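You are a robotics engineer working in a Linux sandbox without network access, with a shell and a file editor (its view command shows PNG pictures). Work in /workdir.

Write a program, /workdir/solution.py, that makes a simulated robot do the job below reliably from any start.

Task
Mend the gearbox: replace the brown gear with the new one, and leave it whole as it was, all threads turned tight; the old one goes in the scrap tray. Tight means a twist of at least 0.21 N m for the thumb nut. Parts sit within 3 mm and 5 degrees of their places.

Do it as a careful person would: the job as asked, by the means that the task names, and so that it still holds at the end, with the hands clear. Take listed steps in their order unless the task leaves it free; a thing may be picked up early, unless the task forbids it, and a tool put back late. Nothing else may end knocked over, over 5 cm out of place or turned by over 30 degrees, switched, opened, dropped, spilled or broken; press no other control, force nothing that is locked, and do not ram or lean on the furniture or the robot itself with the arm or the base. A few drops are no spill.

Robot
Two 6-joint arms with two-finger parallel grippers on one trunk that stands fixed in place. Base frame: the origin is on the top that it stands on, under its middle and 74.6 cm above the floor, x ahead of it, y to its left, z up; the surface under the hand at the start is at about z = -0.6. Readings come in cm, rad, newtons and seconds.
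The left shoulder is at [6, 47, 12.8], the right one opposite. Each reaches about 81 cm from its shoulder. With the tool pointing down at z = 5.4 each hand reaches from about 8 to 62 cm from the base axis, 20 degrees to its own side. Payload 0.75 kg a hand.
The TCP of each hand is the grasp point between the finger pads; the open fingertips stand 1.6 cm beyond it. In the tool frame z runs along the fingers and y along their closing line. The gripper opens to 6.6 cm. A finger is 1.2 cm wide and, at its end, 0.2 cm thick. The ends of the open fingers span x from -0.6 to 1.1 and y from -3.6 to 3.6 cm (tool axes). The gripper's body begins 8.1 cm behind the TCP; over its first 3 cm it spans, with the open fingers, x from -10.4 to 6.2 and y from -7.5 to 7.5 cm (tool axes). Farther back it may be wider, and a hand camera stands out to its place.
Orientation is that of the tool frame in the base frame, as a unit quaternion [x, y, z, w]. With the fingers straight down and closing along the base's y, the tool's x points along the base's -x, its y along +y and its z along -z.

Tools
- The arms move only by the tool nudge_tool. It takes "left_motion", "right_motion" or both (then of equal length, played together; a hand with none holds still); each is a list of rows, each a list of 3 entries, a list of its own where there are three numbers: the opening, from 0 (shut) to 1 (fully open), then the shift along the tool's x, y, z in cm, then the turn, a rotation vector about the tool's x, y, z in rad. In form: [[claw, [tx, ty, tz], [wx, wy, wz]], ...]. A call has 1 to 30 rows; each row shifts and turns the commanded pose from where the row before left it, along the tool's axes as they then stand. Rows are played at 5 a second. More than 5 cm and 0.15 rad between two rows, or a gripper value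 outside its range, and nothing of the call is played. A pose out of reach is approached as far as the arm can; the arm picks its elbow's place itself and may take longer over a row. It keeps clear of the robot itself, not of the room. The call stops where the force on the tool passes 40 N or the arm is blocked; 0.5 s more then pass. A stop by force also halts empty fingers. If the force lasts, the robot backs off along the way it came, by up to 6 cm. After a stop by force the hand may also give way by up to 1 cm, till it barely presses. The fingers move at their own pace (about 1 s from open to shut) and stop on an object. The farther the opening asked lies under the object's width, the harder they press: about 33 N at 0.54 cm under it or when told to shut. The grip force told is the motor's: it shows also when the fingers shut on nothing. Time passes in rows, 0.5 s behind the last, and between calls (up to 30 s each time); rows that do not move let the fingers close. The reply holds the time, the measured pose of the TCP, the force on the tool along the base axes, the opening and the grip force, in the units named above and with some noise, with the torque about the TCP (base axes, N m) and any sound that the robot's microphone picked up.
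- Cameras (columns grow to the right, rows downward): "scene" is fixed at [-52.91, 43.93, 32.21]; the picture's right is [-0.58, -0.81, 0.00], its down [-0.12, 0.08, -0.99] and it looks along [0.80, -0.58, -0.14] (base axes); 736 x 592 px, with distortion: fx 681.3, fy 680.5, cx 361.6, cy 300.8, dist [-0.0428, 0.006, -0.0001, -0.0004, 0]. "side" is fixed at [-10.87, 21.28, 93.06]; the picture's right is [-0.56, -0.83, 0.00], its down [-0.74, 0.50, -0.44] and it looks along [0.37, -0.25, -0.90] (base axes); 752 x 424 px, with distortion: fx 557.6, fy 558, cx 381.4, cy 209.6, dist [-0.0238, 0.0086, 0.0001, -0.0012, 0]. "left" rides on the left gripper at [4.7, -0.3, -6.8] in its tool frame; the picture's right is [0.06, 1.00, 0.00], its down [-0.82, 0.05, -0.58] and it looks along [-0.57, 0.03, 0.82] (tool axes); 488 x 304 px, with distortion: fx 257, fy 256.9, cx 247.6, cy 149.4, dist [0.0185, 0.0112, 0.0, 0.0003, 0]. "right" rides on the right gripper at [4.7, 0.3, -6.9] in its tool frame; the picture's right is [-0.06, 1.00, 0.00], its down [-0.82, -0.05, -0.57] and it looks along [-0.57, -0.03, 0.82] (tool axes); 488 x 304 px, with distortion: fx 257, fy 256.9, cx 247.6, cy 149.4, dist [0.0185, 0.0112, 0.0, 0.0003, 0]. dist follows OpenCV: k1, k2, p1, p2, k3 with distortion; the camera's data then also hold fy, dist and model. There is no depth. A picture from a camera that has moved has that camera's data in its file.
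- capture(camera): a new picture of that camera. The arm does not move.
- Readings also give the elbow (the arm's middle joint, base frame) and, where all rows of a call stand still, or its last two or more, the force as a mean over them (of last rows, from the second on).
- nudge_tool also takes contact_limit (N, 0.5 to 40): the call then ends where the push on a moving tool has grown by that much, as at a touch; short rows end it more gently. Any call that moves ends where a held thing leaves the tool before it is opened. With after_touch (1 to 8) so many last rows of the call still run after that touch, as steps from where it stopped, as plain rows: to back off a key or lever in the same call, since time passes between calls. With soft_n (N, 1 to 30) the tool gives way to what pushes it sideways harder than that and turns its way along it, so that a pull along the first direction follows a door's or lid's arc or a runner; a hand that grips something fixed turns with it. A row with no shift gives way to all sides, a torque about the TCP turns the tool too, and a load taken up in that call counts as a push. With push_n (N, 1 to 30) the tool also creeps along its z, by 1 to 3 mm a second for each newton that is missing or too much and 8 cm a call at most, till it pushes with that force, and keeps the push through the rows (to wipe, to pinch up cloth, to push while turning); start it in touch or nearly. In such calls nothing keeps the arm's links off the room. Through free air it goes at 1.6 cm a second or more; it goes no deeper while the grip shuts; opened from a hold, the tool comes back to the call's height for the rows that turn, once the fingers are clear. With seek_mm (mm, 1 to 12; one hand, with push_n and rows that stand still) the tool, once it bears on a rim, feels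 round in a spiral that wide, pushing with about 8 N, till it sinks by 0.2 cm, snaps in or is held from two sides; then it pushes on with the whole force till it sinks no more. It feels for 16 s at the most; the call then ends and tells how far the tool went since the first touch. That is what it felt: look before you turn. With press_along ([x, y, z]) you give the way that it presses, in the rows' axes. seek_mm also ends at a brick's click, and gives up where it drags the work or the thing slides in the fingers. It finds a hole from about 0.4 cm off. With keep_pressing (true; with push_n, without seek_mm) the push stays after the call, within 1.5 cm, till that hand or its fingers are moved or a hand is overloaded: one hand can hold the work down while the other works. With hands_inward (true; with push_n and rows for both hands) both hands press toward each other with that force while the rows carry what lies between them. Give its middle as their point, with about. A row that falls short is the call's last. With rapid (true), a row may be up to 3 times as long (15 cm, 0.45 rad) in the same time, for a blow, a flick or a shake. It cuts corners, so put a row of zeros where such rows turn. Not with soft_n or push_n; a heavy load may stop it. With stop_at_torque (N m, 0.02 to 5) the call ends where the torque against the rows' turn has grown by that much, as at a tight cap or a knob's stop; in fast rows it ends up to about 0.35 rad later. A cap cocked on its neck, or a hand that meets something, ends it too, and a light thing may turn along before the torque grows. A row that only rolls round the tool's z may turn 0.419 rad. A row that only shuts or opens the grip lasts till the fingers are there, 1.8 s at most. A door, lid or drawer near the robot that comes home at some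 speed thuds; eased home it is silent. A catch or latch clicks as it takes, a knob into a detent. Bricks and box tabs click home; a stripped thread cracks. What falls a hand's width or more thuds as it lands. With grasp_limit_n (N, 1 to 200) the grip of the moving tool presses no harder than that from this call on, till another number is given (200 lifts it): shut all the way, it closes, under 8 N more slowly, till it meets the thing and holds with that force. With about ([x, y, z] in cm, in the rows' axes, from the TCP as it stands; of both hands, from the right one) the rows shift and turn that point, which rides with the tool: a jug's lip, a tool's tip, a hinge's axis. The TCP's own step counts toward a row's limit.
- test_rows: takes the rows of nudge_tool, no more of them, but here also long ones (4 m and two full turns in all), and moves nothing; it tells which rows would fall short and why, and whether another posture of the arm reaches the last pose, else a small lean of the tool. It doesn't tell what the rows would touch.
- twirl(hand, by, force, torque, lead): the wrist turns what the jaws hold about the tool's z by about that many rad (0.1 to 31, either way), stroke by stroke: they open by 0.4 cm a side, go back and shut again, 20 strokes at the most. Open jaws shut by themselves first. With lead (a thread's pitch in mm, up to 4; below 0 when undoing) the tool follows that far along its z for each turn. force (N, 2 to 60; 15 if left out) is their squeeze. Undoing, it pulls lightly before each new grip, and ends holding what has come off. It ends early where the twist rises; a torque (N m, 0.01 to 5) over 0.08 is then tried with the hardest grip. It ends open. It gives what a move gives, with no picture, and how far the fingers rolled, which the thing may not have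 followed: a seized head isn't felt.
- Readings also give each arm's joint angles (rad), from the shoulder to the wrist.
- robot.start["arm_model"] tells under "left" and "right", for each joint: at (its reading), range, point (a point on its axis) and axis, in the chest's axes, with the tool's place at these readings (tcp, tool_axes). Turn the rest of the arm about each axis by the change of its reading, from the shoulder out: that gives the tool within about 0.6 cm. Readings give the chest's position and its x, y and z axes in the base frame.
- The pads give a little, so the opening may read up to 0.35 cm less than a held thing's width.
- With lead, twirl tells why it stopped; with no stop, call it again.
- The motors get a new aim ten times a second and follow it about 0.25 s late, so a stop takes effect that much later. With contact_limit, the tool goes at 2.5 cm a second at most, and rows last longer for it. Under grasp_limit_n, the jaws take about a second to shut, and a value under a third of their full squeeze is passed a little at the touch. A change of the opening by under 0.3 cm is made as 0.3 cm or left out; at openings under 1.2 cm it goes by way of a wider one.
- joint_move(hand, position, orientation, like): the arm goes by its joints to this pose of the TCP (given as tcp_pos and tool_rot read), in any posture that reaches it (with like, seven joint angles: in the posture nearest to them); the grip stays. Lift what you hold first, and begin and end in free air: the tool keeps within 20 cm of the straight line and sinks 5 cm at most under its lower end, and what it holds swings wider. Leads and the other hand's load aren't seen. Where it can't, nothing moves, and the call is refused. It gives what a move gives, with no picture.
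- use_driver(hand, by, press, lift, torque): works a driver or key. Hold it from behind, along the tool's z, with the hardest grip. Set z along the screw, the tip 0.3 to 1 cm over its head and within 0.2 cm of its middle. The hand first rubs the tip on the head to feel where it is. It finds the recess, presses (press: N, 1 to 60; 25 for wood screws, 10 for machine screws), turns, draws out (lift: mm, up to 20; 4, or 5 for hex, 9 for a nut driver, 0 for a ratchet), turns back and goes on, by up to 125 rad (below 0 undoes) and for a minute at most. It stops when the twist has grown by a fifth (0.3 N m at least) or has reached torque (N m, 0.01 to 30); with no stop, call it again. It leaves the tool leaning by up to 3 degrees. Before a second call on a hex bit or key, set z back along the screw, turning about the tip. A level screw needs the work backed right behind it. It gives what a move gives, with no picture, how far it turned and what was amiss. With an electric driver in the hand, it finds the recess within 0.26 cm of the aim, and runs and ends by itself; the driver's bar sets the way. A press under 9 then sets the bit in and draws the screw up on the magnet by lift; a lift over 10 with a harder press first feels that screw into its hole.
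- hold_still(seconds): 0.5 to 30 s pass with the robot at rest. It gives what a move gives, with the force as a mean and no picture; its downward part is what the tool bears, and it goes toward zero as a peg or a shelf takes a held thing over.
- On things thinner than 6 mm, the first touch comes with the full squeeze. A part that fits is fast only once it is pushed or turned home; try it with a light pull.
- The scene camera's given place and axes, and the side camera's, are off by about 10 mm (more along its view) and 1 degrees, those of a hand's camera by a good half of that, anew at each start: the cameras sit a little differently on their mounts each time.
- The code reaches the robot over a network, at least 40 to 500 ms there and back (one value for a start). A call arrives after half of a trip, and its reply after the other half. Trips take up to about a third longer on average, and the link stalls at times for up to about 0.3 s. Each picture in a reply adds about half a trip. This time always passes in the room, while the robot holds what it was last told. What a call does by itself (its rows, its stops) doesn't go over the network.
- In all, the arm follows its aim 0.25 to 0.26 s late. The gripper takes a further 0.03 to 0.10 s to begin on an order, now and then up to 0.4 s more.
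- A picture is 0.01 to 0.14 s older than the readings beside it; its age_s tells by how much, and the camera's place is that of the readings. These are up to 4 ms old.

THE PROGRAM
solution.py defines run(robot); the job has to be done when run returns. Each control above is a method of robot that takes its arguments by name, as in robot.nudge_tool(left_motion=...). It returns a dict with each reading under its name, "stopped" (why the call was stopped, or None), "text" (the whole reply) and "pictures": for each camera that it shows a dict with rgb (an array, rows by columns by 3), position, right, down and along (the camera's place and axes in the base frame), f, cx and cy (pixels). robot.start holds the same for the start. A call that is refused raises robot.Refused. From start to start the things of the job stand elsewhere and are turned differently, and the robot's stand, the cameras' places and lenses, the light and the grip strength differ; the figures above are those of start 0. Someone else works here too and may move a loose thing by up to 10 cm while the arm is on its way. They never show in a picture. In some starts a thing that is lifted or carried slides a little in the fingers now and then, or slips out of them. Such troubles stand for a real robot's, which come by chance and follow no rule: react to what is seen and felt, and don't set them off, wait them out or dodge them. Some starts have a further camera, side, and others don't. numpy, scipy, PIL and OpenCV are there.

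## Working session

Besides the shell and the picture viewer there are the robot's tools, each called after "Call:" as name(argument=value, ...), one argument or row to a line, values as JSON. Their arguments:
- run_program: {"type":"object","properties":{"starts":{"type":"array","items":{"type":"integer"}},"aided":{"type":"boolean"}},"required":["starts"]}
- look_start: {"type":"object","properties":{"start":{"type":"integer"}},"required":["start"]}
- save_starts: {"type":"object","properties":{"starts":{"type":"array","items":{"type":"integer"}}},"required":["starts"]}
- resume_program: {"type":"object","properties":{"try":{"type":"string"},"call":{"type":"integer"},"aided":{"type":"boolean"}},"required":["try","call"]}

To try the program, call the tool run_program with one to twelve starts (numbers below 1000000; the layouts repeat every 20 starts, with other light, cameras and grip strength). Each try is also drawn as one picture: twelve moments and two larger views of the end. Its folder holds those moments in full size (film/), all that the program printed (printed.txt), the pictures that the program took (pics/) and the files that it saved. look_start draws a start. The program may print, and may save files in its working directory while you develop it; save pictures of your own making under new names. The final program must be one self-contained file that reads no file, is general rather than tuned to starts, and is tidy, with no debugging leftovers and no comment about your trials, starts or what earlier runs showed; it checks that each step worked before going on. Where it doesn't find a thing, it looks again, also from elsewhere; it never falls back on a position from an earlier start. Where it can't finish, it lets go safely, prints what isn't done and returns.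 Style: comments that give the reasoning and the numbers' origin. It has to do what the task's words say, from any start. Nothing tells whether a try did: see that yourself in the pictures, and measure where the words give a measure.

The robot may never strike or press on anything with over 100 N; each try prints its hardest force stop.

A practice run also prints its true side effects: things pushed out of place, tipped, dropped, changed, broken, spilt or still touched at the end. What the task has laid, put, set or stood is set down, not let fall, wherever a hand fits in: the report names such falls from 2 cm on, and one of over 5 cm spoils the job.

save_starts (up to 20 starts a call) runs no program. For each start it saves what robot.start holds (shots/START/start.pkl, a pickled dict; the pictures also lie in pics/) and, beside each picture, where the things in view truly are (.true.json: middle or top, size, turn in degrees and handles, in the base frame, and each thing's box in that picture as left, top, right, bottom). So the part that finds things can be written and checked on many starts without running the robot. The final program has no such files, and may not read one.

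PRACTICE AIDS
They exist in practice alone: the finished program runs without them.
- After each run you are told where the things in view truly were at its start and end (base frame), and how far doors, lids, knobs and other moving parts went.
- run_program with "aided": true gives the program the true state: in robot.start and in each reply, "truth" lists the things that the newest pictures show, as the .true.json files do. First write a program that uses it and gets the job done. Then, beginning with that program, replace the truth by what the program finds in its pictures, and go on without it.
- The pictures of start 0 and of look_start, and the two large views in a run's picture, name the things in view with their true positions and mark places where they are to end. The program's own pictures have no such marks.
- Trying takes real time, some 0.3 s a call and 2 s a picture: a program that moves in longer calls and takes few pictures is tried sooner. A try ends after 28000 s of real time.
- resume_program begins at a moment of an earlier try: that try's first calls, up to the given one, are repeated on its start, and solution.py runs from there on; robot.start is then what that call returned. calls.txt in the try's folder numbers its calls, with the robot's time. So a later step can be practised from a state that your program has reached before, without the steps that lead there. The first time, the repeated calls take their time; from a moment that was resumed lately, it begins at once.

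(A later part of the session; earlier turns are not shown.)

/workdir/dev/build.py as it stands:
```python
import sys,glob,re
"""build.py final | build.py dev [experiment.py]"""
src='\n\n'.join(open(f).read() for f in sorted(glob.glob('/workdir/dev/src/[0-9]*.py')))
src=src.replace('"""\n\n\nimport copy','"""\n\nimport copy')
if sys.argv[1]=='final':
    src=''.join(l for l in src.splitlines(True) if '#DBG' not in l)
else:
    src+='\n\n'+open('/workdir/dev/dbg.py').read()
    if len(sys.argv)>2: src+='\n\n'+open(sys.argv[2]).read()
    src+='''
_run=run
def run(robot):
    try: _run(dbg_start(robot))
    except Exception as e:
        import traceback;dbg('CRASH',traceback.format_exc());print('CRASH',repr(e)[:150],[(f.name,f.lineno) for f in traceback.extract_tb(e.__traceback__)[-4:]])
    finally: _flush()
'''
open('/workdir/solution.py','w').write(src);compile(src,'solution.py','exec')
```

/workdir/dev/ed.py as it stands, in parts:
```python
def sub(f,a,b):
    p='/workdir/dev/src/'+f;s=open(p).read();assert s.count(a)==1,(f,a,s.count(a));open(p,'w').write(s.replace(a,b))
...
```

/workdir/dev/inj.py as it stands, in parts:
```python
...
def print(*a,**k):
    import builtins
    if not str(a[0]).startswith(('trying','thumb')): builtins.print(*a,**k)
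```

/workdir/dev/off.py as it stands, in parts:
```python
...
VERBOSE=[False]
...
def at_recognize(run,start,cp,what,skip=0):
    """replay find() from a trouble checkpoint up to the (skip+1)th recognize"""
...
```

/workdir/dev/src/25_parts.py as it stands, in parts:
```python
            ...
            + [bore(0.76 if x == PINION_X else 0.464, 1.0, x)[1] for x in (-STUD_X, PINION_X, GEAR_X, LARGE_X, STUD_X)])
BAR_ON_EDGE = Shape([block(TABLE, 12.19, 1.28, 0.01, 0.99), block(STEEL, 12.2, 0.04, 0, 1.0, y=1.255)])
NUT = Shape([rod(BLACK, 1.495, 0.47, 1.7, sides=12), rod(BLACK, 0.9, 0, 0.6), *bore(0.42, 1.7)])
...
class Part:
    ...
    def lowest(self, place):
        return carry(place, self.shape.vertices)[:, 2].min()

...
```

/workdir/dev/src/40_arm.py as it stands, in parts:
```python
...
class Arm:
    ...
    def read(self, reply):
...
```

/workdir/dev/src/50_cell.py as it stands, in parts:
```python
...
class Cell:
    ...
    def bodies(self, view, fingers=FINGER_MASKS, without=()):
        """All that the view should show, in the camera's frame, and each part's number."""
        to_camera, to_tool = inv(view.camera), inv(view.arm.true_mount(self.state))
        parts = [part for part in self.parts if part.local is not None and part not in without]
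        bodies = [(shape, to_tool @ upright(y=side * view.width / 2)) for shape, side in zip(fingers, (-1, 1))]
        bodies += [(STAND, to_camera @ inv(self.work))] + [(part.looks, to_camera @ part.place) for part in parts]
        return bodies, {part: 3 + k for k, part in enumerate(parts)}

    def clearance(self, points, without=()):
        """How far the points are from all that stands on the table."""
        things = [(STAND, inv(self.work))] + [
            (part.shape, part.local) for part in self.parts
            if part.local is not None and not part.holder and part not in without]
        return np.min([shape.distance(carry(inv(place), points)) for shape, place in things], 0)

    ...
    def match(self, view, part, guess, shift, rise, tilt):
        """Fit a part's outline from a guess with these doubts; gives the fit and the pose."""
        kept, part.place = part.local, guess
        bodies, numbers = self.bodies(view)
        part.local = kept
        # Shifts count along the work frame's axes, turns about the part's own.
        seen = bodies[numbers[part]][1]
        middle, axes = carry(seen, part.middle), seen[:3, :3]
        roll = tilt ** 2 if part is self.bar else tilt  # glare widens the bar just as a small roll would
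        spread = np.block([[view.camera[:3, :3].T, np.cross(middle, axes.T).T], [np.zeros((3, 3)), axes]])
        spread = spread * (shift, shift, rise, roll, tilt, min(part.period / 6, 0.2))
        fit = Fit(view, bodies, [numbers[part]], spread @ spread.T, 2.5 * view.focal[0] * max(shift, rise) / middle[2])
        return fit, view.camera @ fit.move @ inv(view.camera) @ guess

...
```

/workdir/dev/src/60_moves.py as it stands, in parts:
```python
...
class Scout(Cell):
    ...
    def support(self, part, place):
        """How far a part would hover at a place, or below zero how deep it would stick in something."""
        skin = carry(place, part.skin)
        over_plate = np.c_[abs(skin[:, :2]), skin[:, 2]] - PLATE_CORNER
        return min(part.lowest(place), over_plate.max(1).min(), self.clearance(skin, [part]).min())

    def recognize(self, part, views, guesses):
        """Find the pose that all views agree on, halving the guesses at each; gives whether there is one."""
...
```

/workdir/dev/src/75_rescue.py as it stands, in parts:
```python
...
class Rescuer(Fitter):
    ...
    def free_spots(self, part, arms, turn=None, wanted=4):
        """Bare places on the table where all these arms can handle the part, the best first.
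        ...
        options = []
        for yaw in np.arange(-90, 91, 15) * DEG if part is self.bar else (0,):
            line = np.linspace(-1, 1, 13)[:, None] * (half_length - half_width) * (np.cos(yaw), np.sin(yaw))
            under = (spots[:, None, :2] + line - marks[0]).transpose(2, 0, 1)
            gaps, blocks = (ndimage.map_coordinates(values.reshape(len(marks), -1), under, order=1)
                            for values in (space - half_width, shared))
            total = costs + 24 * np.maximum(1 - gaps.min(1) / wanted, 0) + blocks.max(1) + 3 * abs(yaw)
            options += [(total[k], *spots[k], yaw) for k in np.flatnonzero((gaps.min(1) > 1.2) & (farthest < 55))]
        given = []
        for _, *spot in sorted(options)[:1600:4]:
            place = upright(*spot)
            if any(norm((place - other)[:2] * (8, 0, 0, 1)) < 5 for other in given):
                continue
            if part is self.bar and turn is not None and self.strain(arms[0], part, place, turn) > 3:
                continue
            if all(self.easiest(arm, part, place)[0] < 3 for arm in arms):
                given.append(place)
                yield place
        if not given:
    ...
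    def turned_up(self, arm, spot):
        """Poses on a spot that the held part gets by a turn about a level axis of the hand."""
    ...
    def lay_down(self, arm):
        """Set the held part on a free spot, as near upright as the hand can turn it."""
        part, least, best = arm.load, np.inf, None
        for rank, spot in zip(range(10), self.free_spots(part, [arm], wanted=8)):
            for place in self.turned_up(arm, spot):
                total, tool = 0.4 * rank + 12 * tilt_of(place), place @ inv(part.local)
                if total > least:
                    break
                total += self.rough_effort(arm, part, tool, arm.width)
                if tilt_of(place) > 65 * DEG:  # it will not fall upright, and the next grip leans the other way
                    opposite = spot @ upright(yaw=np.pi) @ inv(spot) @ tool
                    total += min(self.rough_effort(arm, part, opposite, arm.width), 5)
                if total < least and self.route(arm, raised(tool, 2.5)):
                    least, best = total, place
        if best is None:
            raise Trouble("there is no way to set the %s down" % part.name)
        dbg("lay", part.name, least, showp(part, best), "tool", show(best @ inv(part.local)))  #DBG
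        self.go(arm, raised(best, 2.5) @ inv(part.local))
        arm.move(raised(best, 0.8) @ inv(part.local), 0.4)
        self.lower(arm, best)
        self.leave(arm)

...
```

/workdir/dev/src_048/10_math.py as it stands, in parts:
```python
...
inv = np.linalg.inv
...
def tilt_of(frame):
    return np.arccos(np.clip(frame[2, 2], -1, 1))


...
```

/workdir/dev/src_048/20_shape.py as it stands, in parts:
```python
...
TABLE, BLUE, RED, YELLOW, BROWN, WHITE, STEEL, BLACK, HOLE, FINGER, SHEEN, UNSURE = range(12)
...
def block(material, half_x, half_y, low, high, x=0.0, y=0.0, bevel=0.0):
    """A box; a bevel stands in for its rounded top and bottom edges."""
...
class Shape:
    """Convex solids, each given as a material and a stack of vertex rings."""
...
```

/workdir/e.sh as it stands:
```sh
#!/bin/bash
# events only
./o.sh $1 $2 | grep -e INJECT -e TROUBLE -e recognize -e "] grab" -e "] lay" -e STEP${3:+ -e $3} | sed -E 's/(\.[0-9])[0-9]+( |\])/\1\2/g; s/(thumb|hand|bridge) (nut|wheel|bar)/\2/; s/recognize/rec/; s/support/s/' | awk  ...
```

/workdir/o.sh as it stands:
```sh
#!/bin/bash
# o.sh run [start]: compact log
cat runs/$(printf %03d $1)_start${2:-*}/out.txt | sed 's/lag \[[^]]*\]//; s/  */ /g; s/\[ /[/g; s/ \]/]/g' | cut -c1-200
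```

View /workdir/v/s.png

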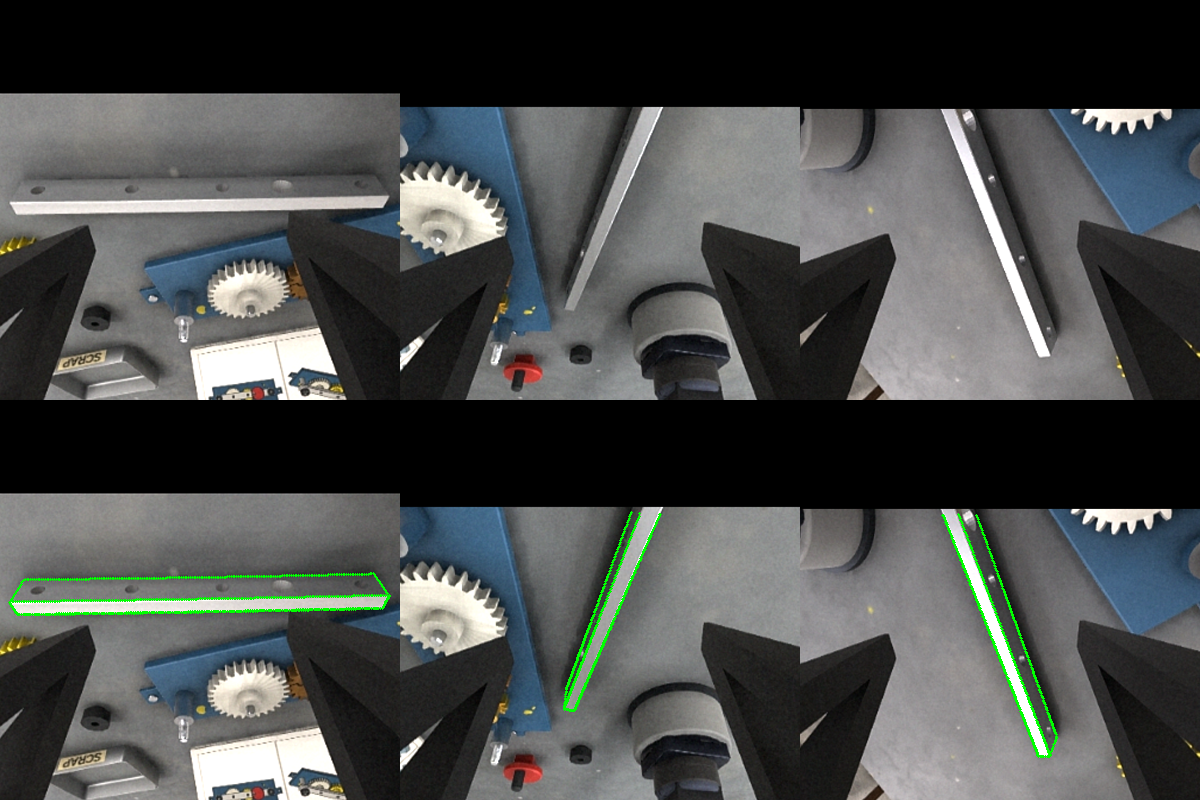

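```bash
cd /workdir/dev; cat > e77.py <<'E'
exec(open('/workdir/dev/off.py').read())
for run,start,cp,skip in ((51,77,'t283',0),(51,77,'t283',1),(50,73,'t438',1)):
  VERBOSE[0]=False
  c,part,views,guesses=at_recognize(run,start,cp,lambda c:c.bar,skip)
  VERBOSE[0]=True
  for w in (1.0,.94,.9,.86):
    BAR_ON_EDGE = Shape([block(TABLE, 12.19, 1.28, 0.01, 0.99), block(STEEL, 12.2, 0.04, .5-w/2, .5+w/2, y=1.255)])
    print(w,end=' ');c.recognize(part,views,guesses)
E
OMP_NUM_THREADS=1 python3 e77.py
```

```text
1.0 recognize bridge bar 97/0.30/0.1 250/0.99/1.0 256/1.00/1.0 support -1.2 [  6.39 -11.85   0.11 144.08  89.47] true [  5.82 -10.98   0.02 -16.56  90.  ]
0.94 recognize bridge bar 289/0.98/0.6 256/1.00/1.0 263/1.00/1.0 support -0.4 [   6.01  -11.24    0.96 -179.9    89.04] true [  5.82 -10.98   0.02 -16.56  90.  ]
0.9 recognize bridge bar 305/1.00/1.0 256/1.00/1.0 265/1.00/1.0 support 0.0 [  5.76 -10.95   1.36 158.53  91.13] true [  5.82 -10.98   0.02 -16.56  90.  ]
0.86 recognize bridge bar 300/0.96/0.8 205/1.00/1.0 245/1.00/1.0 support 0.5 [   5.55  -10.5     2.05 -157.12   91.28] true [  5.82 -10.98   0.02 -16.56  90.  ]
1.0 recognize bridge bar 330/0.97/0.9 83/0.24/0.1 87/0.30/0.0 support -1.1 [  5.68 -10.06   0.52 139.52  85.98] true [  5.82 -10.98   0.02 -16.56  90.  ]
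0.94 recognize bridge bar 338/1.00/1.0 376/1.00/1.0 298/1.00/1.0 support -0.7 [  5.62 -11.07   1.05 117.12  87.96] true [  5.82 -10.98   0.02 -16.56  90.  ]
0.9 recognize bridge bar 338/1.00/1.0 411/1.00/1.0 298/1.00/1.0 support -0.1 [  5.83 -11.04   1.28 152.25  90.89] true [  5.82 -10.98   0.02 -16.56  90.  ]
0.86 recognize bridge bar 335/1.00/1.0 377/1.00/1.0 269/0.92/0.2 support 0.5 [  6.37 -10.86   1.89  52.28  89.82] true [  5.82 -10.98   0.02 -16.56  90.  ]
1.0 recognize bridge bar 106/0.85/1.0 88/0.90/1.0 298/1.00/1.0 support -0.7 [-3.92  3.09  2.65 92.25 83.22] true [ -3.42   3.24   0.02 -32.14  86.  ]
0.94 recognize bridge bar 119/0.84/1.0 84/0.88/1.0 283/0.91/0.0 support -0.2 [-4.7   3.82  3.1  88.47 95.65] true [ -3.42   3.24   0.02 -32.14  86.  ]
0.9 recognize bridge bar 127/0.83/1.0 85/0.86/1.0 278/0.87/1.0 support 0.1 [-5.24  4.32  3.3  85.83 94.92] true [ -3.42   3.24   0.02 -32.14  86.  ]
0.86 recognize bridge bar 82/0.83/1.0 95/0.71/0.5 149/0.79/1.0 support -0.0 [ -5.51   4.94   3.57 130.79 119.08] true [ -3.42   3.24   0.02 -32.14  86.  ]
```

```bash
cd /workdir/dev; python3 - <<'E'
from ed import *
sub('25_parts.py','block(STEEL, 12.2, 0.04, 0, 1.0, y=1.255)','block(STEEL, 12.2, 0.04, 0.045, 0.955, y=1.255)')
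sub('50_cell.py','''        spread = np.block(''','''        if bodies[numbers[part]][0] is BAR_ON_EDGE:  # so narrow a strip hardly tells its distance
            rise *= 0.4
        spread = np.block(''')
E
sed -i 's/(1.0,.94,.9,.86)/(1.0,.91,.86)/' e77.py; OMP_NUM_THREADS=1 python3 e77.py | cut -c1-130
```

```text
1.0 recognize bridge bar 289/0.98/0.6 254/1.00/1.0 260/1.00/1.0 support -0.7 [  6.15 -11.33   0.84 177.19  92.89] true [  5.82 -10
0.91 recognize bridge bar 303/1.00/1.0 254/1.00/1.0 264/1.00/1.0 support -0.0 [  5.81 -10.97   1.3  167.93  88.58] true [  5.82 -1
0.86 recognize bridge bar 301/0.98/0.9 204/1.00/1.0 237/1.00/1.0 support 0.4 [  5.58 -10.71   1.74 -53.06  89.82] true [  5.82 -10
1.0 recognize bridge bar 236/0.69/1.0 380/1.00/1.0 301/0.99/1.0 support -0.8 [  5.62 -11.01   1.12 141.79  95.55] true [  5.82 -10
0.91 recognize bridge bar 338/1.00/1.0 403/1.00/1.0 299/1.00/1.0 support -0.1 [  5.84 -11.03   1.29 158.31  91.73] true [  5.82 -1
0.86 recognize bridge bar 338/1.00/1.0 362/1.00/1.0 269/0.91/0.2 support 0.3 [  6.59 -11.     1.76  58.46  90.18] true [  5.82 -10
1.0 recognize bridge bar 102/0.82/1.0 87/0.90/1.0 301/1.00/1.0 support -0.7 [-3.92  3.12  2.71 90.69 83.37] true [ -3.42   3.24   
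0.91 recognize bridge bar 126/0.78/1.0 83/0.80/1.0 264/0.84/1.0 support -0.2 [-5.84  4.64  2.93 87.98 84.67] true [ -3.42   3.24  
0.86 recognize bridge bar 123/0.78/1.0 62/0.77/0.3 151/0.72/0.0 support -0.2 [ -6.23   4.89   2.89 102.6   95.3 ] true [ -3.42   3
```

```bash
cd /workdir; for s in 73 75 77 78 79 80; do ./o.sh 51 $s | grep -q BEARS && { echo $s; ./o.sh 51 $s | awk -F'[][]' '$2>=470 && $2<=499' | grep -v learn | cut -c1-200; }; done
```

```text
79
[472] settle 5 [0.13 -0.05 -0.13] [-0.26 -0.05 0.08]
[472] STATE lined up right tool [-1.34 0.16 8.1 26.12 0.86] w 2.05 33.0 F [2.5 6.8 -1.] T [-0.04 0.08 0.04] part [-1.58 0.06 5.17 -18.62 0.26] true [-1.51 0.04 5.12 -144.12 0.]
[473] STATE lower 0 right tool [-1.26 0.16 7.51 25.87 0.63] w 2.05 33.2 F [0.8 1.2 2.9] T [-0.08 -0.01 0.11] part [-1.51 0.05 4.59 -18.87 0.19] true [-1.51 0.04 4.52 -145.12 0.]
[474] STATE lower 0 right tool [-1.25 0.14 6.92 25.98 0.53] w 2.05 33.1 F [-1.4 0.6 1.9] T [-0.06 0.02 0.02] part [-1.51 0.03 4. -18.77 0.33] true [-1.51 0.04 3.92 -145.12 0.]
[475] STATE lower 0 right tool [-1.23 0.14 6.29 26.04 0.75] w 2.05 33.0 F [-0.8 1.1 2.5] T [-0.06 0.04 0.06] part [-1.48 0.03 3.37 -18.71 0.11] true [-1.41 0.04 3.32 -144.12 0.]
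[476] STATE lower 0 right tool [-1.2 0.12 5.64 26.04 0.75] w 2.05 33.1 F [1.3 1.8 1.3] T [-0.02 0.02 0.03] part [-1.44 0.01 2.71 -18.7 0.11] true [-1.41 0.04 2.62 -144.12 0.]
[477] STATE lower 0 right tool [-1.2 0.12 5.04 26.15 0.75] w 2.05 32.1 F [0.1 1.1 2.3] T [-0.06 0.04 0.03] part [-1.44 0.01 2.11 -18.6 0.12] true [-1.41 0.04 2.02 -144.12 0.]
[478] STATE lower 0 right tool [-1.23 0.15 4.43 26.15 0.75] w 2.05 33.2 F [0.6 0.5 2.4] T [-0.04 0.02 0.02] part [-1.47 0.05 1.5 -18.6 0.12] true [-1.41 0.04 1.42 -144.12 0.]
[479] STATE lower 0 right tool [-1.22 0.15 4.37 26.15 0.75] w 2.05 32.6 F [-0.4 1.2 8.8] T [-0.06 0.08 0.07] part [-1.46 0.05 1.44 -18.59 0.12] true [-1.41 0.04 1.42 -144.12 0.]
[480] locate new gear hits 76 share 0.71 1.0 [-1.48 0.02 1.45 -18.44 0.44] true [-1.41 0.04 1.42 -144.12 0.] inhand [-0.3 -0. -2.91 -44.58 0.4]
[484] locate new gear hits 105 share 0.72 1.0 [-1.49 0.01 1.46 -18.45 0.27] true [-1.41 0.04 1.42 -144.12 0.]
[484] CHECKPOINT s6
[484] STEP refit bridge bar
[486] locate pinion hits 32 share 0.70 1.0 [-5.48 0.09 1.4 0.9 0.33] true [-5.51 -0.01 1.42 -0.12 0.]
[488] locate large gear hits 154 share 0.80 1.0 [4.64 -0.01 1.39 0.65 0.17] true [4.6 0.02 1.42 0.88 0.]
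[488] plan bridge bar right 1.462 180.0 True
[490] locate bridge bar hits 762 share 1.00 1.0 [5.71 7.08 0.14 -1.79 1.77] true [5.65 6.98 0.02 -2.12 0.]
[491] settle 0 [0.08 0.01 -0.13] [-0.06 -0.05 -0.4]
[492] SURPRISE 56.0 0.554
[492] locate bridge bar hits 772 share 1.00 1.0 [5.73 6.96 0.15 -2.24 1.78] true [5.65 6.98 0.02 -2.12 0.]
[493] BEARS [-0.8 -3.5 16.2]
[494] BEARS [-7.5 -12.7 19.8]
[495] BEARS [-10.2 -16.2 24.5]
[497] settle 4 [0.16 -0.17 0.91] [-0.02 0.38 0.03]
[498] STATE shut right tool [5.32 7.08 1.69 177.74 0.47] w 2.54 32.9 F [4.4 5.7 0.5] T [0.02 0.12 0.01] part [5.73 6.96 0.15 -2.24 1.78] true [5.65 6.98 0.02 -2.12 0.]
[499] locate bridge bar hits 642 share 1.00 1.0 [5.74 7. 0.15 -2.34 1.73] true [5.65 6.98 0.02 -2.12 0.] inhand [-0.41 0.06 -1.54 179.94 1.73]
```

```bash
cd /workdir/dev; python3 build.py dev inj.py
```

```text
(no output)
```

Call:
run_program(
  starts=[77,81,83],
  aided=true,
)

```text
start 77: the program ran to its end; ended at 3293 s after 1238 calls; force stops 0; side effects: gd cracked was dropped, not set down; picture: runs/052_start77/film.png
truly, at the start (base frame, cm): brass pinion middle [19.5, 0.0, 3.4], turned -77.0 degrees; large gear middle [21.8, -9.8, 2.0], turned -77.0 degrees; new gear middle [17.7, -28.4, 0.6], turned -59.0 degrees; bridge bar middle [20.8, -5.3, 3.8], turned -77.0 degrees; hand wheel middle [19.5, 0.0, 7.2], turned -77.0 degrees; thumb nut middle [18.4, 5.2, 5.2], turned -77.0 degrees; thumb nut middle [23.1, -15.9, 5.2], turned -77.0 degrees; brown gear middle [20.4, -3.9, 2.0], turned -77.0 degrees; scrap top [40.3, -29.3, -0.2], turned -75.0 degrees; scrap tray middle [40.3, -29.3, 0.6], turned -75.0 degrees
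truly, at the end (base frame, cm): brass pinion middle [19.5, 0.0, 3.4], turned -77.0 degrees; large gear middle [21.8, -9.8, 2.0], turned -77.0 degrees; new gear middle [17.7, -28.4, 0.6], turned -59.0 degrees; bridge bar middle [6.0, -20.2, -0.1], turned 71.0 degrees; hand wheel middle [16.0, 16.0, 2.0], turned -76.0 degrees; thumb nut middle [8.8, 11.4, 0.2], turned 73.0 degrees; thumb nut middle [26.3, -25.7, 0.2], turned 133.0 degrees; brown gear middle [42.2, -18.7, 0.6], turned -14.0 degrees; scrap top [40.3, -29.3, -0.2], turned -75.0 degrees; scrap tray middle [40.3, -29.3, 0.6], turned -75.0 degrees; leaflet middle [40.0, 6.2, 12.7], turned -76.0 degrees
stopped: too much trouble with the brown gear
not done: scrap the brown gear, fit the new gear, fit the bridge bar, screw on a thumb nut, screw on a thumb nut, fit the hand wheel

start 81: the program ran to its end; ended at 2282 s after 934 calls; force stops 0; side effects: none; picture: runs/052_start81/film.png
truly, at the start (base frame, cm): brass pinion middle [10.7, 2.2, 3.9], turned -91.0 degrees; large gear middle [10.5, -7.9, 2.5], turned -91.0 degrees; new gear middle [20.9, -14.7, 1.1], turned -25.0 degrees; bridge bar middle [10.6, -3.3, 4.3], turned -91.0 degrees; hand wheel middle [10.7, 2.2, 7.7], turned -91.0 degrees; thumb nut middle [10.7, 7.5, 5.7], turned -91.0 degrees; thumb nut middle [10.5, -14.1, 5.7], turned -91.0 degrees; brown gear middle [10.6, -1.9, 2.5], turned -91.0 degrees; scrap top [3.2, -27.9, 0.3], turned -173.0 degrees; scrap tray middle [3.2, -27.9, 1.1], turned -173.0 degrees; oil can middle [48.9, -53.8, 9.2], turned -79.0 degrees
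truly, at the end (base frame, cm): brass pinion middle [10.7, 2.2, 3.9], turned -91.0 degrees; large gear middle [10.5, -7.9, 2.5], turned -90.0 degrees; new gear middle [10.6, -1.9, 2.5], turned 160.0 degrees; bridge bar middle [10.6, -3.4, 4.3], turned -91.0 degrees; hand wheel middle [10.6, 2.2, 7.7], turned -91.0 degrees; thumb nut middle [10.7, 7.5, 5.7], turned 54.0 degrees; thumb nut middle [10.5, -14.1, 5.7], turned -95.0 degrees; brown gear middle [3.3, -27.8, 1.5], turned -51.0 degrees; scrap top [3.2, -27.9, 0.3], turned -173.0 degrees; scrap tray middle [3.2, -27.9, 1.1], turned -173.0 degrees; oil can middle [48.9, -53.8, 9.2], turned -79.0 degrees; leaflet middle [43.9, 7.6, 13.2], turned -92.0 degrees
done

start 83: the program ran to its end; ended at 1864 s after 713 calls; force stops 0; side effects: none; picture: runs/052_start83/film.png
truly, at the start (base frame, cm): brass pinion middle [10.4, 14.8, 3.7], turned -77.0 degrees; large gear middle [12.7, 5.0, 2.2], turned -77.0 degrees; new gear middle [25.9, 9.0, 0.8], turned 76.0 degrees; bridge bar middle [11.7, 9.5, 4.1], turned -77.0 degrees; hand wheel middle [10.4, 14.8, 7.4], turned -77.0 degrees; thumb nut middle [9.1, 20.0, 5.4], turned -77.0 degrees; thumb nut middle [14.2, -1.0, 5.4], turned -77.0 degrees; brown gear middle [11.3, 10.9, 2.2], turned -77.0 degrees; scrap top [14.1, -19.7, 0.0], turned -106.0 degrees; leaflet middle [46.8, 10.9, 12.9], turned -79.0 degrees; scrap tray middle [14.1, -19.7, 0.9], turned -106.0 degrees
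truly, at the end (base frame, cm): brass pinion middle [10.4, 14.9, 3.7], turned -76.0 degrees; large gear middle [12.7, 5.0, 2.2], turned -77.0 degrees; new gear middle [11.4, 10.9, 2.2], turned 175.0 degrees; bridge bar middle [11.7, 9.5, 4.1], turned -76.0 degrees; hand wheel middle [10.4, 14.9, 7.4], turned -77.0 degrees; thumb nut middle [9.1, 20.0, 5.4], turned -120.0 degrees; thumb nut middle [14.2, -1.0, 5.4], turned -175.0 degrees; brown gear middle [14.4, -19.8, 1.2], turned 160.0 degrees; scrap top [14.1, -19.7, 0.0], turned -106.0 degrees; scrap tray middle [14.1, -19.7, 0.9], turned -106.0 degrees; leaflet middle [46.8, 10.9, 12.9], turned -79.0 degrees
done
```

```bash
cd /workdir; ./e.sh 52 77 | sed -n '/remove bar/,$p' | head -18; ./o.sh 52 77 | grep -e "scrap tray" -e leaflet| head -8 | cut -c1-170
```

```text
[270] STEP remove bar
[279] INJECT bar [9.8 -14.3 7.3 -25.8 0.9]
[279] TROUBLE the bar slipped out of the fingers [5.6 -10.8 0.0 -19.5 90.] 
[290] rec bar 293/1.00/1.0 259/1.00/1.0 265/1.00/1.0 s -0.1 [5.6 -10.9 1.3 -172.1 90.7] true [5.6 -10.8 0.0 -19.5 90.]
[290] grab bar right 9.5 [5.3 -10.8 1.9 160.1 0.] 1.033
[302] lay bar 16.1 [12. -16. 1.3 -31.5 76.7] tool [11.7 -15.6 2.0 150.1 13.8]
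[320] rec bar 240/1.00/1.0 266/1.00/1.0 253/1.00/1.0 s -0.2 [10.9 -15.8 1.2 -62.4 91.] true [10.8 -15.6 0.0 -29.5 90.]
[320] grab bar right 9.6 [10.7 -15.7 1.9 150.0 0.] 1.044
[330] lay bar 19.4 [14. -17. 4.1 -139.7 91.0] tool [14.1 -17.2 4.3 -45.1 14.4]
[350] rec bar 264/1.00/1.0 58/0.74/1.0 233/1.00/1.0 s -0.3 [14.4 -17.4 1.2 32.1 89.7] true [14.3 -17.1 0.0 135.4 90.]
[350] grab bar right 9.5 [14.2 -17.1 2.1 135.0 0.] 1.014
[359] lay bar 19.2 [15. -17. 2.7 44.3 89.9] tool [14.7 -16.7 2.8 134.8 7.6]
[377] rec bar 257/1.00/1.0 61/0.77/1.0 237/1.00/1.0 s -0.3 [14.4 -16.3 1.2 42.2 89.9] true [14.4 -16.1 0.0 135.4 90.]
[377] grab bar right 9.5 [14.1 -16.1 2.1 135.1 0.] 1.006
[386] lay bar 19.3 [13. -16. 5.4 45.7 90.2] tool [12.8 -15.7 5.6 134.6 21.1]
[404] rec bar 251/1.00/1.0 42/0.85/1.0 263/1.00/1.0 s -0.1 [12.7 -15.7 1.3 -19.1 91.2] true [12.7 -15.6 0.0 134.4 90.]
[404] grab bar right 9.6 [12.5 -15.5 1.9 134.2 0.] 1.055
[413] lay bar 19.4 [13. -16. 5.4 -137.8 90.9] tool [13.2 -16.2 5.5 -45. 20.8]
[19] leaflet 0.443 [-6.6 11.78 0. 1.94 0.] None
[32] leaflet 0.438 [-6.65 11.76 0. 2.18 0.] None
[41] rectangle scrap tray (np.float32(0.73), array([27.45, 13.85, 0. , -0. , 0.])) [27.64 13.87 0.02 2.44 0.]
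[45] rectangle scrap tray (np.float32(0.7), array([27.5, 13.9, 0. , 2.5, 0.])) [27.64 13.87 0.02 2.44 0.]
[600] rectangle scrap tray (np.float32(0.71), array([27.54, 13.96, 0. , 2.5 , 0.])) [27.64 13.87 0.02 2.44 0.]
```

```bash
cd /workdir; ./e.sh 52 77 | sed -n '/scrap brown/,$p' | head -9; ls runs/052_start77/cp_t*
```

```text
[595] STEP scrap brown gear
[611] INJECT brown gear [22.4 12.7 18.1 -86.1 11.0]
[611] TROUBLE the brown gear slipped out of the fingers [17.7 18.0 0.0 63.4 180.] 
[623] rec brown gear 42/0.90/1.0 16/1.00/1.0 53/0.88/1.0 s -1.0 [17.8 17.8 2.1 -152.1 178.5] true [17.7 18.0 0.0 63.4 180.]
[630] rec brown gear 17/0.37/1.0 5/0.50/1.0 18/0.46/1.0 s -0.4 [18.7 16.1 3.2 -63.6 88.4] true [17.7 18.0 0.0 63.4 180.]
[654] rec brown gear 42/0.95/1.0 17/0.99/1.0 49/0.90/1.0 s -1.0 [17.8 17.9 2.1 27.7 178.8] true [17.7 18.0 0.0 63.4 180.]
[678] rec brown gear 44/0.92/1.0 13/0.93/1.0 51/0.89/1.0 s -1.0 [17.8 17.9 2.2 -116.1 178.6] true [17.7 18.0 0.0 63.4 180.]
[685] rec brown gear 0/0.00/1.0 0/0.00/1.0 6/0.11/1.0 s 5.2 [-19.2 -44.9 9.2 85.1 30.1] true [17.7 18.0 0.0 63.4 180.]
[705] rec brown gear 42/0.93/1.0 14/1.00/1.0 50/0.87/1.0 s -1.0 [17.8 17.9 2.1 153.7 179.2] true [17.7 18.0 0.0 63.4 180.]
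runs/052_start77/cp_t1021.pkl
runs/052_start77/cp_t1135.pkl
runs/052_start77/cp_t279.pkl
runs/052_start77/cp_t434.pkl
runs/052_start77/cp_t585.pkl
runs/052_start77/cp_t611.pkl
runs/052_start77/cp_t713.pkl
runs/052_start77/cp_t813.pkl
runs/052_start77/cp_t913.pkl
```

```bash
cd /workdir/dev; python3 - <<'E'
from ed import *
sub('60_moves.py','''        return min(part.lowest(place), over_plate.max(1).min(), self.clearance(skin, [part]).min())
''','''        nearest = self.clearance(skin, [part]).min()
        if nearest < 0:  # the leaflet's shape is padded, so a part may well reach into it
            nearest = min(self.clearance(skin, [part, self.leaflet]).min(), 0)
        return min(part.lowest(place), over_plate.max(1).min(), nearest)
''')
sub('75_rescue.py','''        given = []
        for _, *spot in sorted(options)[:1600:4]:
''','''        options, given = sorted(options), []
        for _, *spot in options[:1600:4] + options[1600::25]:  # neighbours are much alike
''')
sub('75_rescue.py','''        for rank, spot in zip(range(10), self.free_spots(part, [arm], wanted=8)):
            for place in self.turned_up(arm, spot):
                total, tool = 0.4 * rank + 12 * tilt_of(place), place @ inv(part.local)
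''','''        for rank, spot in zip(range(40), self.free_spots(part, [arm], wanted=8)):
            detour = np.sqrt(rank) / 2
            if detour > least:
                break
            for place in self.turned_up(arm, spot):
                total, tool = detour + 12 * tilt_of(place), place @ inv(part.local)
''')
E
python3 build.py dev inj.py
```

```text
(no output)
```

Call:
run_program(
  starts=[77,84,85],
  aided=true,
)

```text
start 77: the program ran to its end; ended at 2491 s after 1005 calls; force stops 0; side effects: none; picture: runs/053_start77/film.png
truly, at the start (base frame, cm): brass pinion middle [19.5, 0.0, 3.4], turned -77.0 degrees; large gear middle [21.8, -9.8, 2.0], turned -77.0 degrees; new gear middle [17.7, -28.4, 0.6], turned -59.0 degrees; bridge bar middle [20.8, -5.3, 3.8], turned -77.0 degrees; hand wheel middle [19.5, 0.0, 7.2], turned -77.0 degrees; thumb nut middle [18.4, 5.2, 5.2], turned -77.0 degrees; thumb nut middle [23.1, -15.9, 5.2], turned -77.0 degrees; brown gear middle [20.4, -3.9, 2.0], turned -77.0 degrees; scrap top [40.3, -29.3, -0.2], turned -75.0 degrees; scrap tray middle [40.3, -29.3, 0.6], turned -75.0 degrees
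truly, at the end (base frame, cm): brass pinion middle [19.5, 0.0, 3.4], turned -78.0 degrees; large gear middle [21.8, -9.9, 2.0], turned -75.0 degrees; new gear middle [20.4, -4.0, 2.0], turned 118.0 degrees; bridge bar middle [20.8, -5.3, 3.8], turned -77.0 degrees; hand wheel middle [19.6, 0.0, 7.2], turned -78.0 degrees; thumb nut middle [18.4, 5.2, 5.2], turned 147.0 degrees; thumb nut middle [23.1, -15.9, 5.2], turned -87.0 degrees; brown gear middle [39.9, -28.9, 1.0], turned -124.0 degrees; scrap top [40.3, -29.3, -0.2], turned -75.0 degrees; scrap tray middle [40.3, -29.3, 0.6], turned -75.0 degrees; leaflet middle [40.0, 6.2, 12.7], turned -76.0 degrees
done

start 84: the program ran to its end; ended at 1713 s after 732 calls; force stops 0; side effects: none; picture: runs/053_start84/film.png
truly, at the start (base frame, cm): brass pinion middle [33.9, 14.9, 3.4], turned -90.0 degrees; large gear middle [33.8, 4.8, 2.0], turned -90.0 degrees; new gear middle [15.3, -4.7, 0.6], turned 34.0 degrees; bridge bar middle [33.8, 9.4, 3.8], turned -90.0 degrees; hand wheel middle [33.9, 14.9, 7.2], turned -90.0 degrees; thumb nut middle [33.9, 20.2, 5.1], turned -90.0 degrees; thumb nut middle [33.7, -1.4, 5.1], turned -90.0 degrees; brown gear middle [33.8, 10.8, 2.0], turned -90.0 degrees; scrap top [33.6, -20.2, -0.2], turned 106.0 degrees; scrap tray middle [33.6, -20.2, 0.6], turned 106.0 degrees; leaflet middle [60.9, 6.8, 12.6], turned -79.0 degrees
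truly, at the end (base frame, cm): brass pinion middle [33.9, 14.9, 3.4], turned -90.0 degrees; large gear middle [33.8, 4.7, 2.0], turned -90.0 degrees; new gear middle [33.8, 10.8, 2.0], turned 179.0 degrees; bridge bar middle [33.8, 9.3, 3.8], turned -90.0 degrees; hand wheel middle [33.9, 14.9, 7.2], turned -90.0 degrees; thumb nut middle [33.9, 20.2, 5.1], turned -97.0 degrees; thumb nut middle [33.7, -1.4, 5.2], turned 139.0 degrees; brown gear middle [33.4, -19.9, 1.0], turned 50.0 degrees; scrap top [33.6, -20.2, -0.2], turned 106.0 degrees; scrap tray middle [33.6, -20.2, 0.6], turned 106.0 degrees
done

start 85: the program ran to its end; ended at 2256 s after 946 calls; force stops 0; side effects: none; picture: runs/053_start85/film.png
truly, at the start (base frame, cm): brass pinion middle [22.9, 12.4, 3.1], turned -86.0 degrees; large gear middle [23.6, 2.4, 1.6], turned -86.0 degrees; new gear middle [8.8, 0.9, 0.2], turned -169.0 degrees; bridge bar middle [23.3, 7.0, 3.5], turned -86.0 degrees; hand wheel middle [22.9, 12.4, 6.8], turned -86.0 degrees; thumb nut middle [22.5, 17.7, 4.8], turned -86.0 degrees; thumb nut middle [24.1, -3.8, 4.8], turned -86.0 degrees; brown gear middle [23.2, 8.4, 1.6], turned -86.0 degrees; scrap top [14.4, -18.6, -0.6], turned -16.0 degrees; leaflet middle [43.8, 20.6, 12.3], turned -80.0 degrees; scrap tray middle [14.4, -18.6, 0.3], turned -16.0 degrees
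truly, at the end (base frame, cm): brass pinion middle [22.9, 12.4, 3.1], turned -87.0 degrees; large gear middle [23.6, 2.4, 1.6], turned -85.0 degrees; new gear middle [23.2, 8.4, 1.6], turned 40.0 degrees; bridge bar middle [23.4, 6.9, 3.5], turned -86.0 degrees; hand wheel middle [23.0, 12.4, 6.8], turned -87.0 degrees; thumb nut middle [22.5, 17.7, 4.8], turned -104.0 degrees; thumb nut middle [24.1, -3.8, 4.8], turned -60.0 degrees; brown gear middle [14.8, -18.1, 0.6], turned 74.0 degrees; scrap top [14.4, -18.6, -0.6], turned -16.0 degrees; leaflet middle [43.8, 20.6, 12.3], turned -80.0 degrees; scrap tray middle [14.4, -18.6, 0.3], turned -16.0 degrees
done
```

```bash
cd /workdir; ./e.sh 53 77 | sed -n '/remove bar/,$p' | head -7 | cut -c1-110; cd dev; python3 build.py final; cp ../solution.py final_v3.py; rm -rf src_054; cp -r src src_054; awk 'length>120' ../solution.py; grep -n -i "dbg\|checkpoint\|truth\|open(\|pickle\|trial\|start [0-9]" ../solution.py
```

```text
[270] STEP remove bar
[283] INJECT bar [9.7 -14.1 7.1 -25.9 1.2]
[283] TROUBLE the bar slipped out of the fingers [6.0 -10. 0.0 -11.5 90.] 
[294] rec bar 303/1.00/1.0 251/1.00/1.0 267/1.00/1.0 s -0.1 [6.0 -10. 1.3 -176.8 91.7] true [6.0 -10. 0.0 -11.
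[294] grab bar right 9.7 [5.7 -9.9 1.9 168.6 0.] 1.075
[304] lay bar 18.2 [12. -16. 1.5 -44.0 84.6] tool [11.8 -15.8 1.8 149.8 7.5]
[321] rec bar 243/1.00/1.0 262/1.00/1.0 257/1.00/1.0 s -0.1 [10.8 -15.6 1.2 -47.0 89.1] true [10.6 -15.3 0.0 -
```

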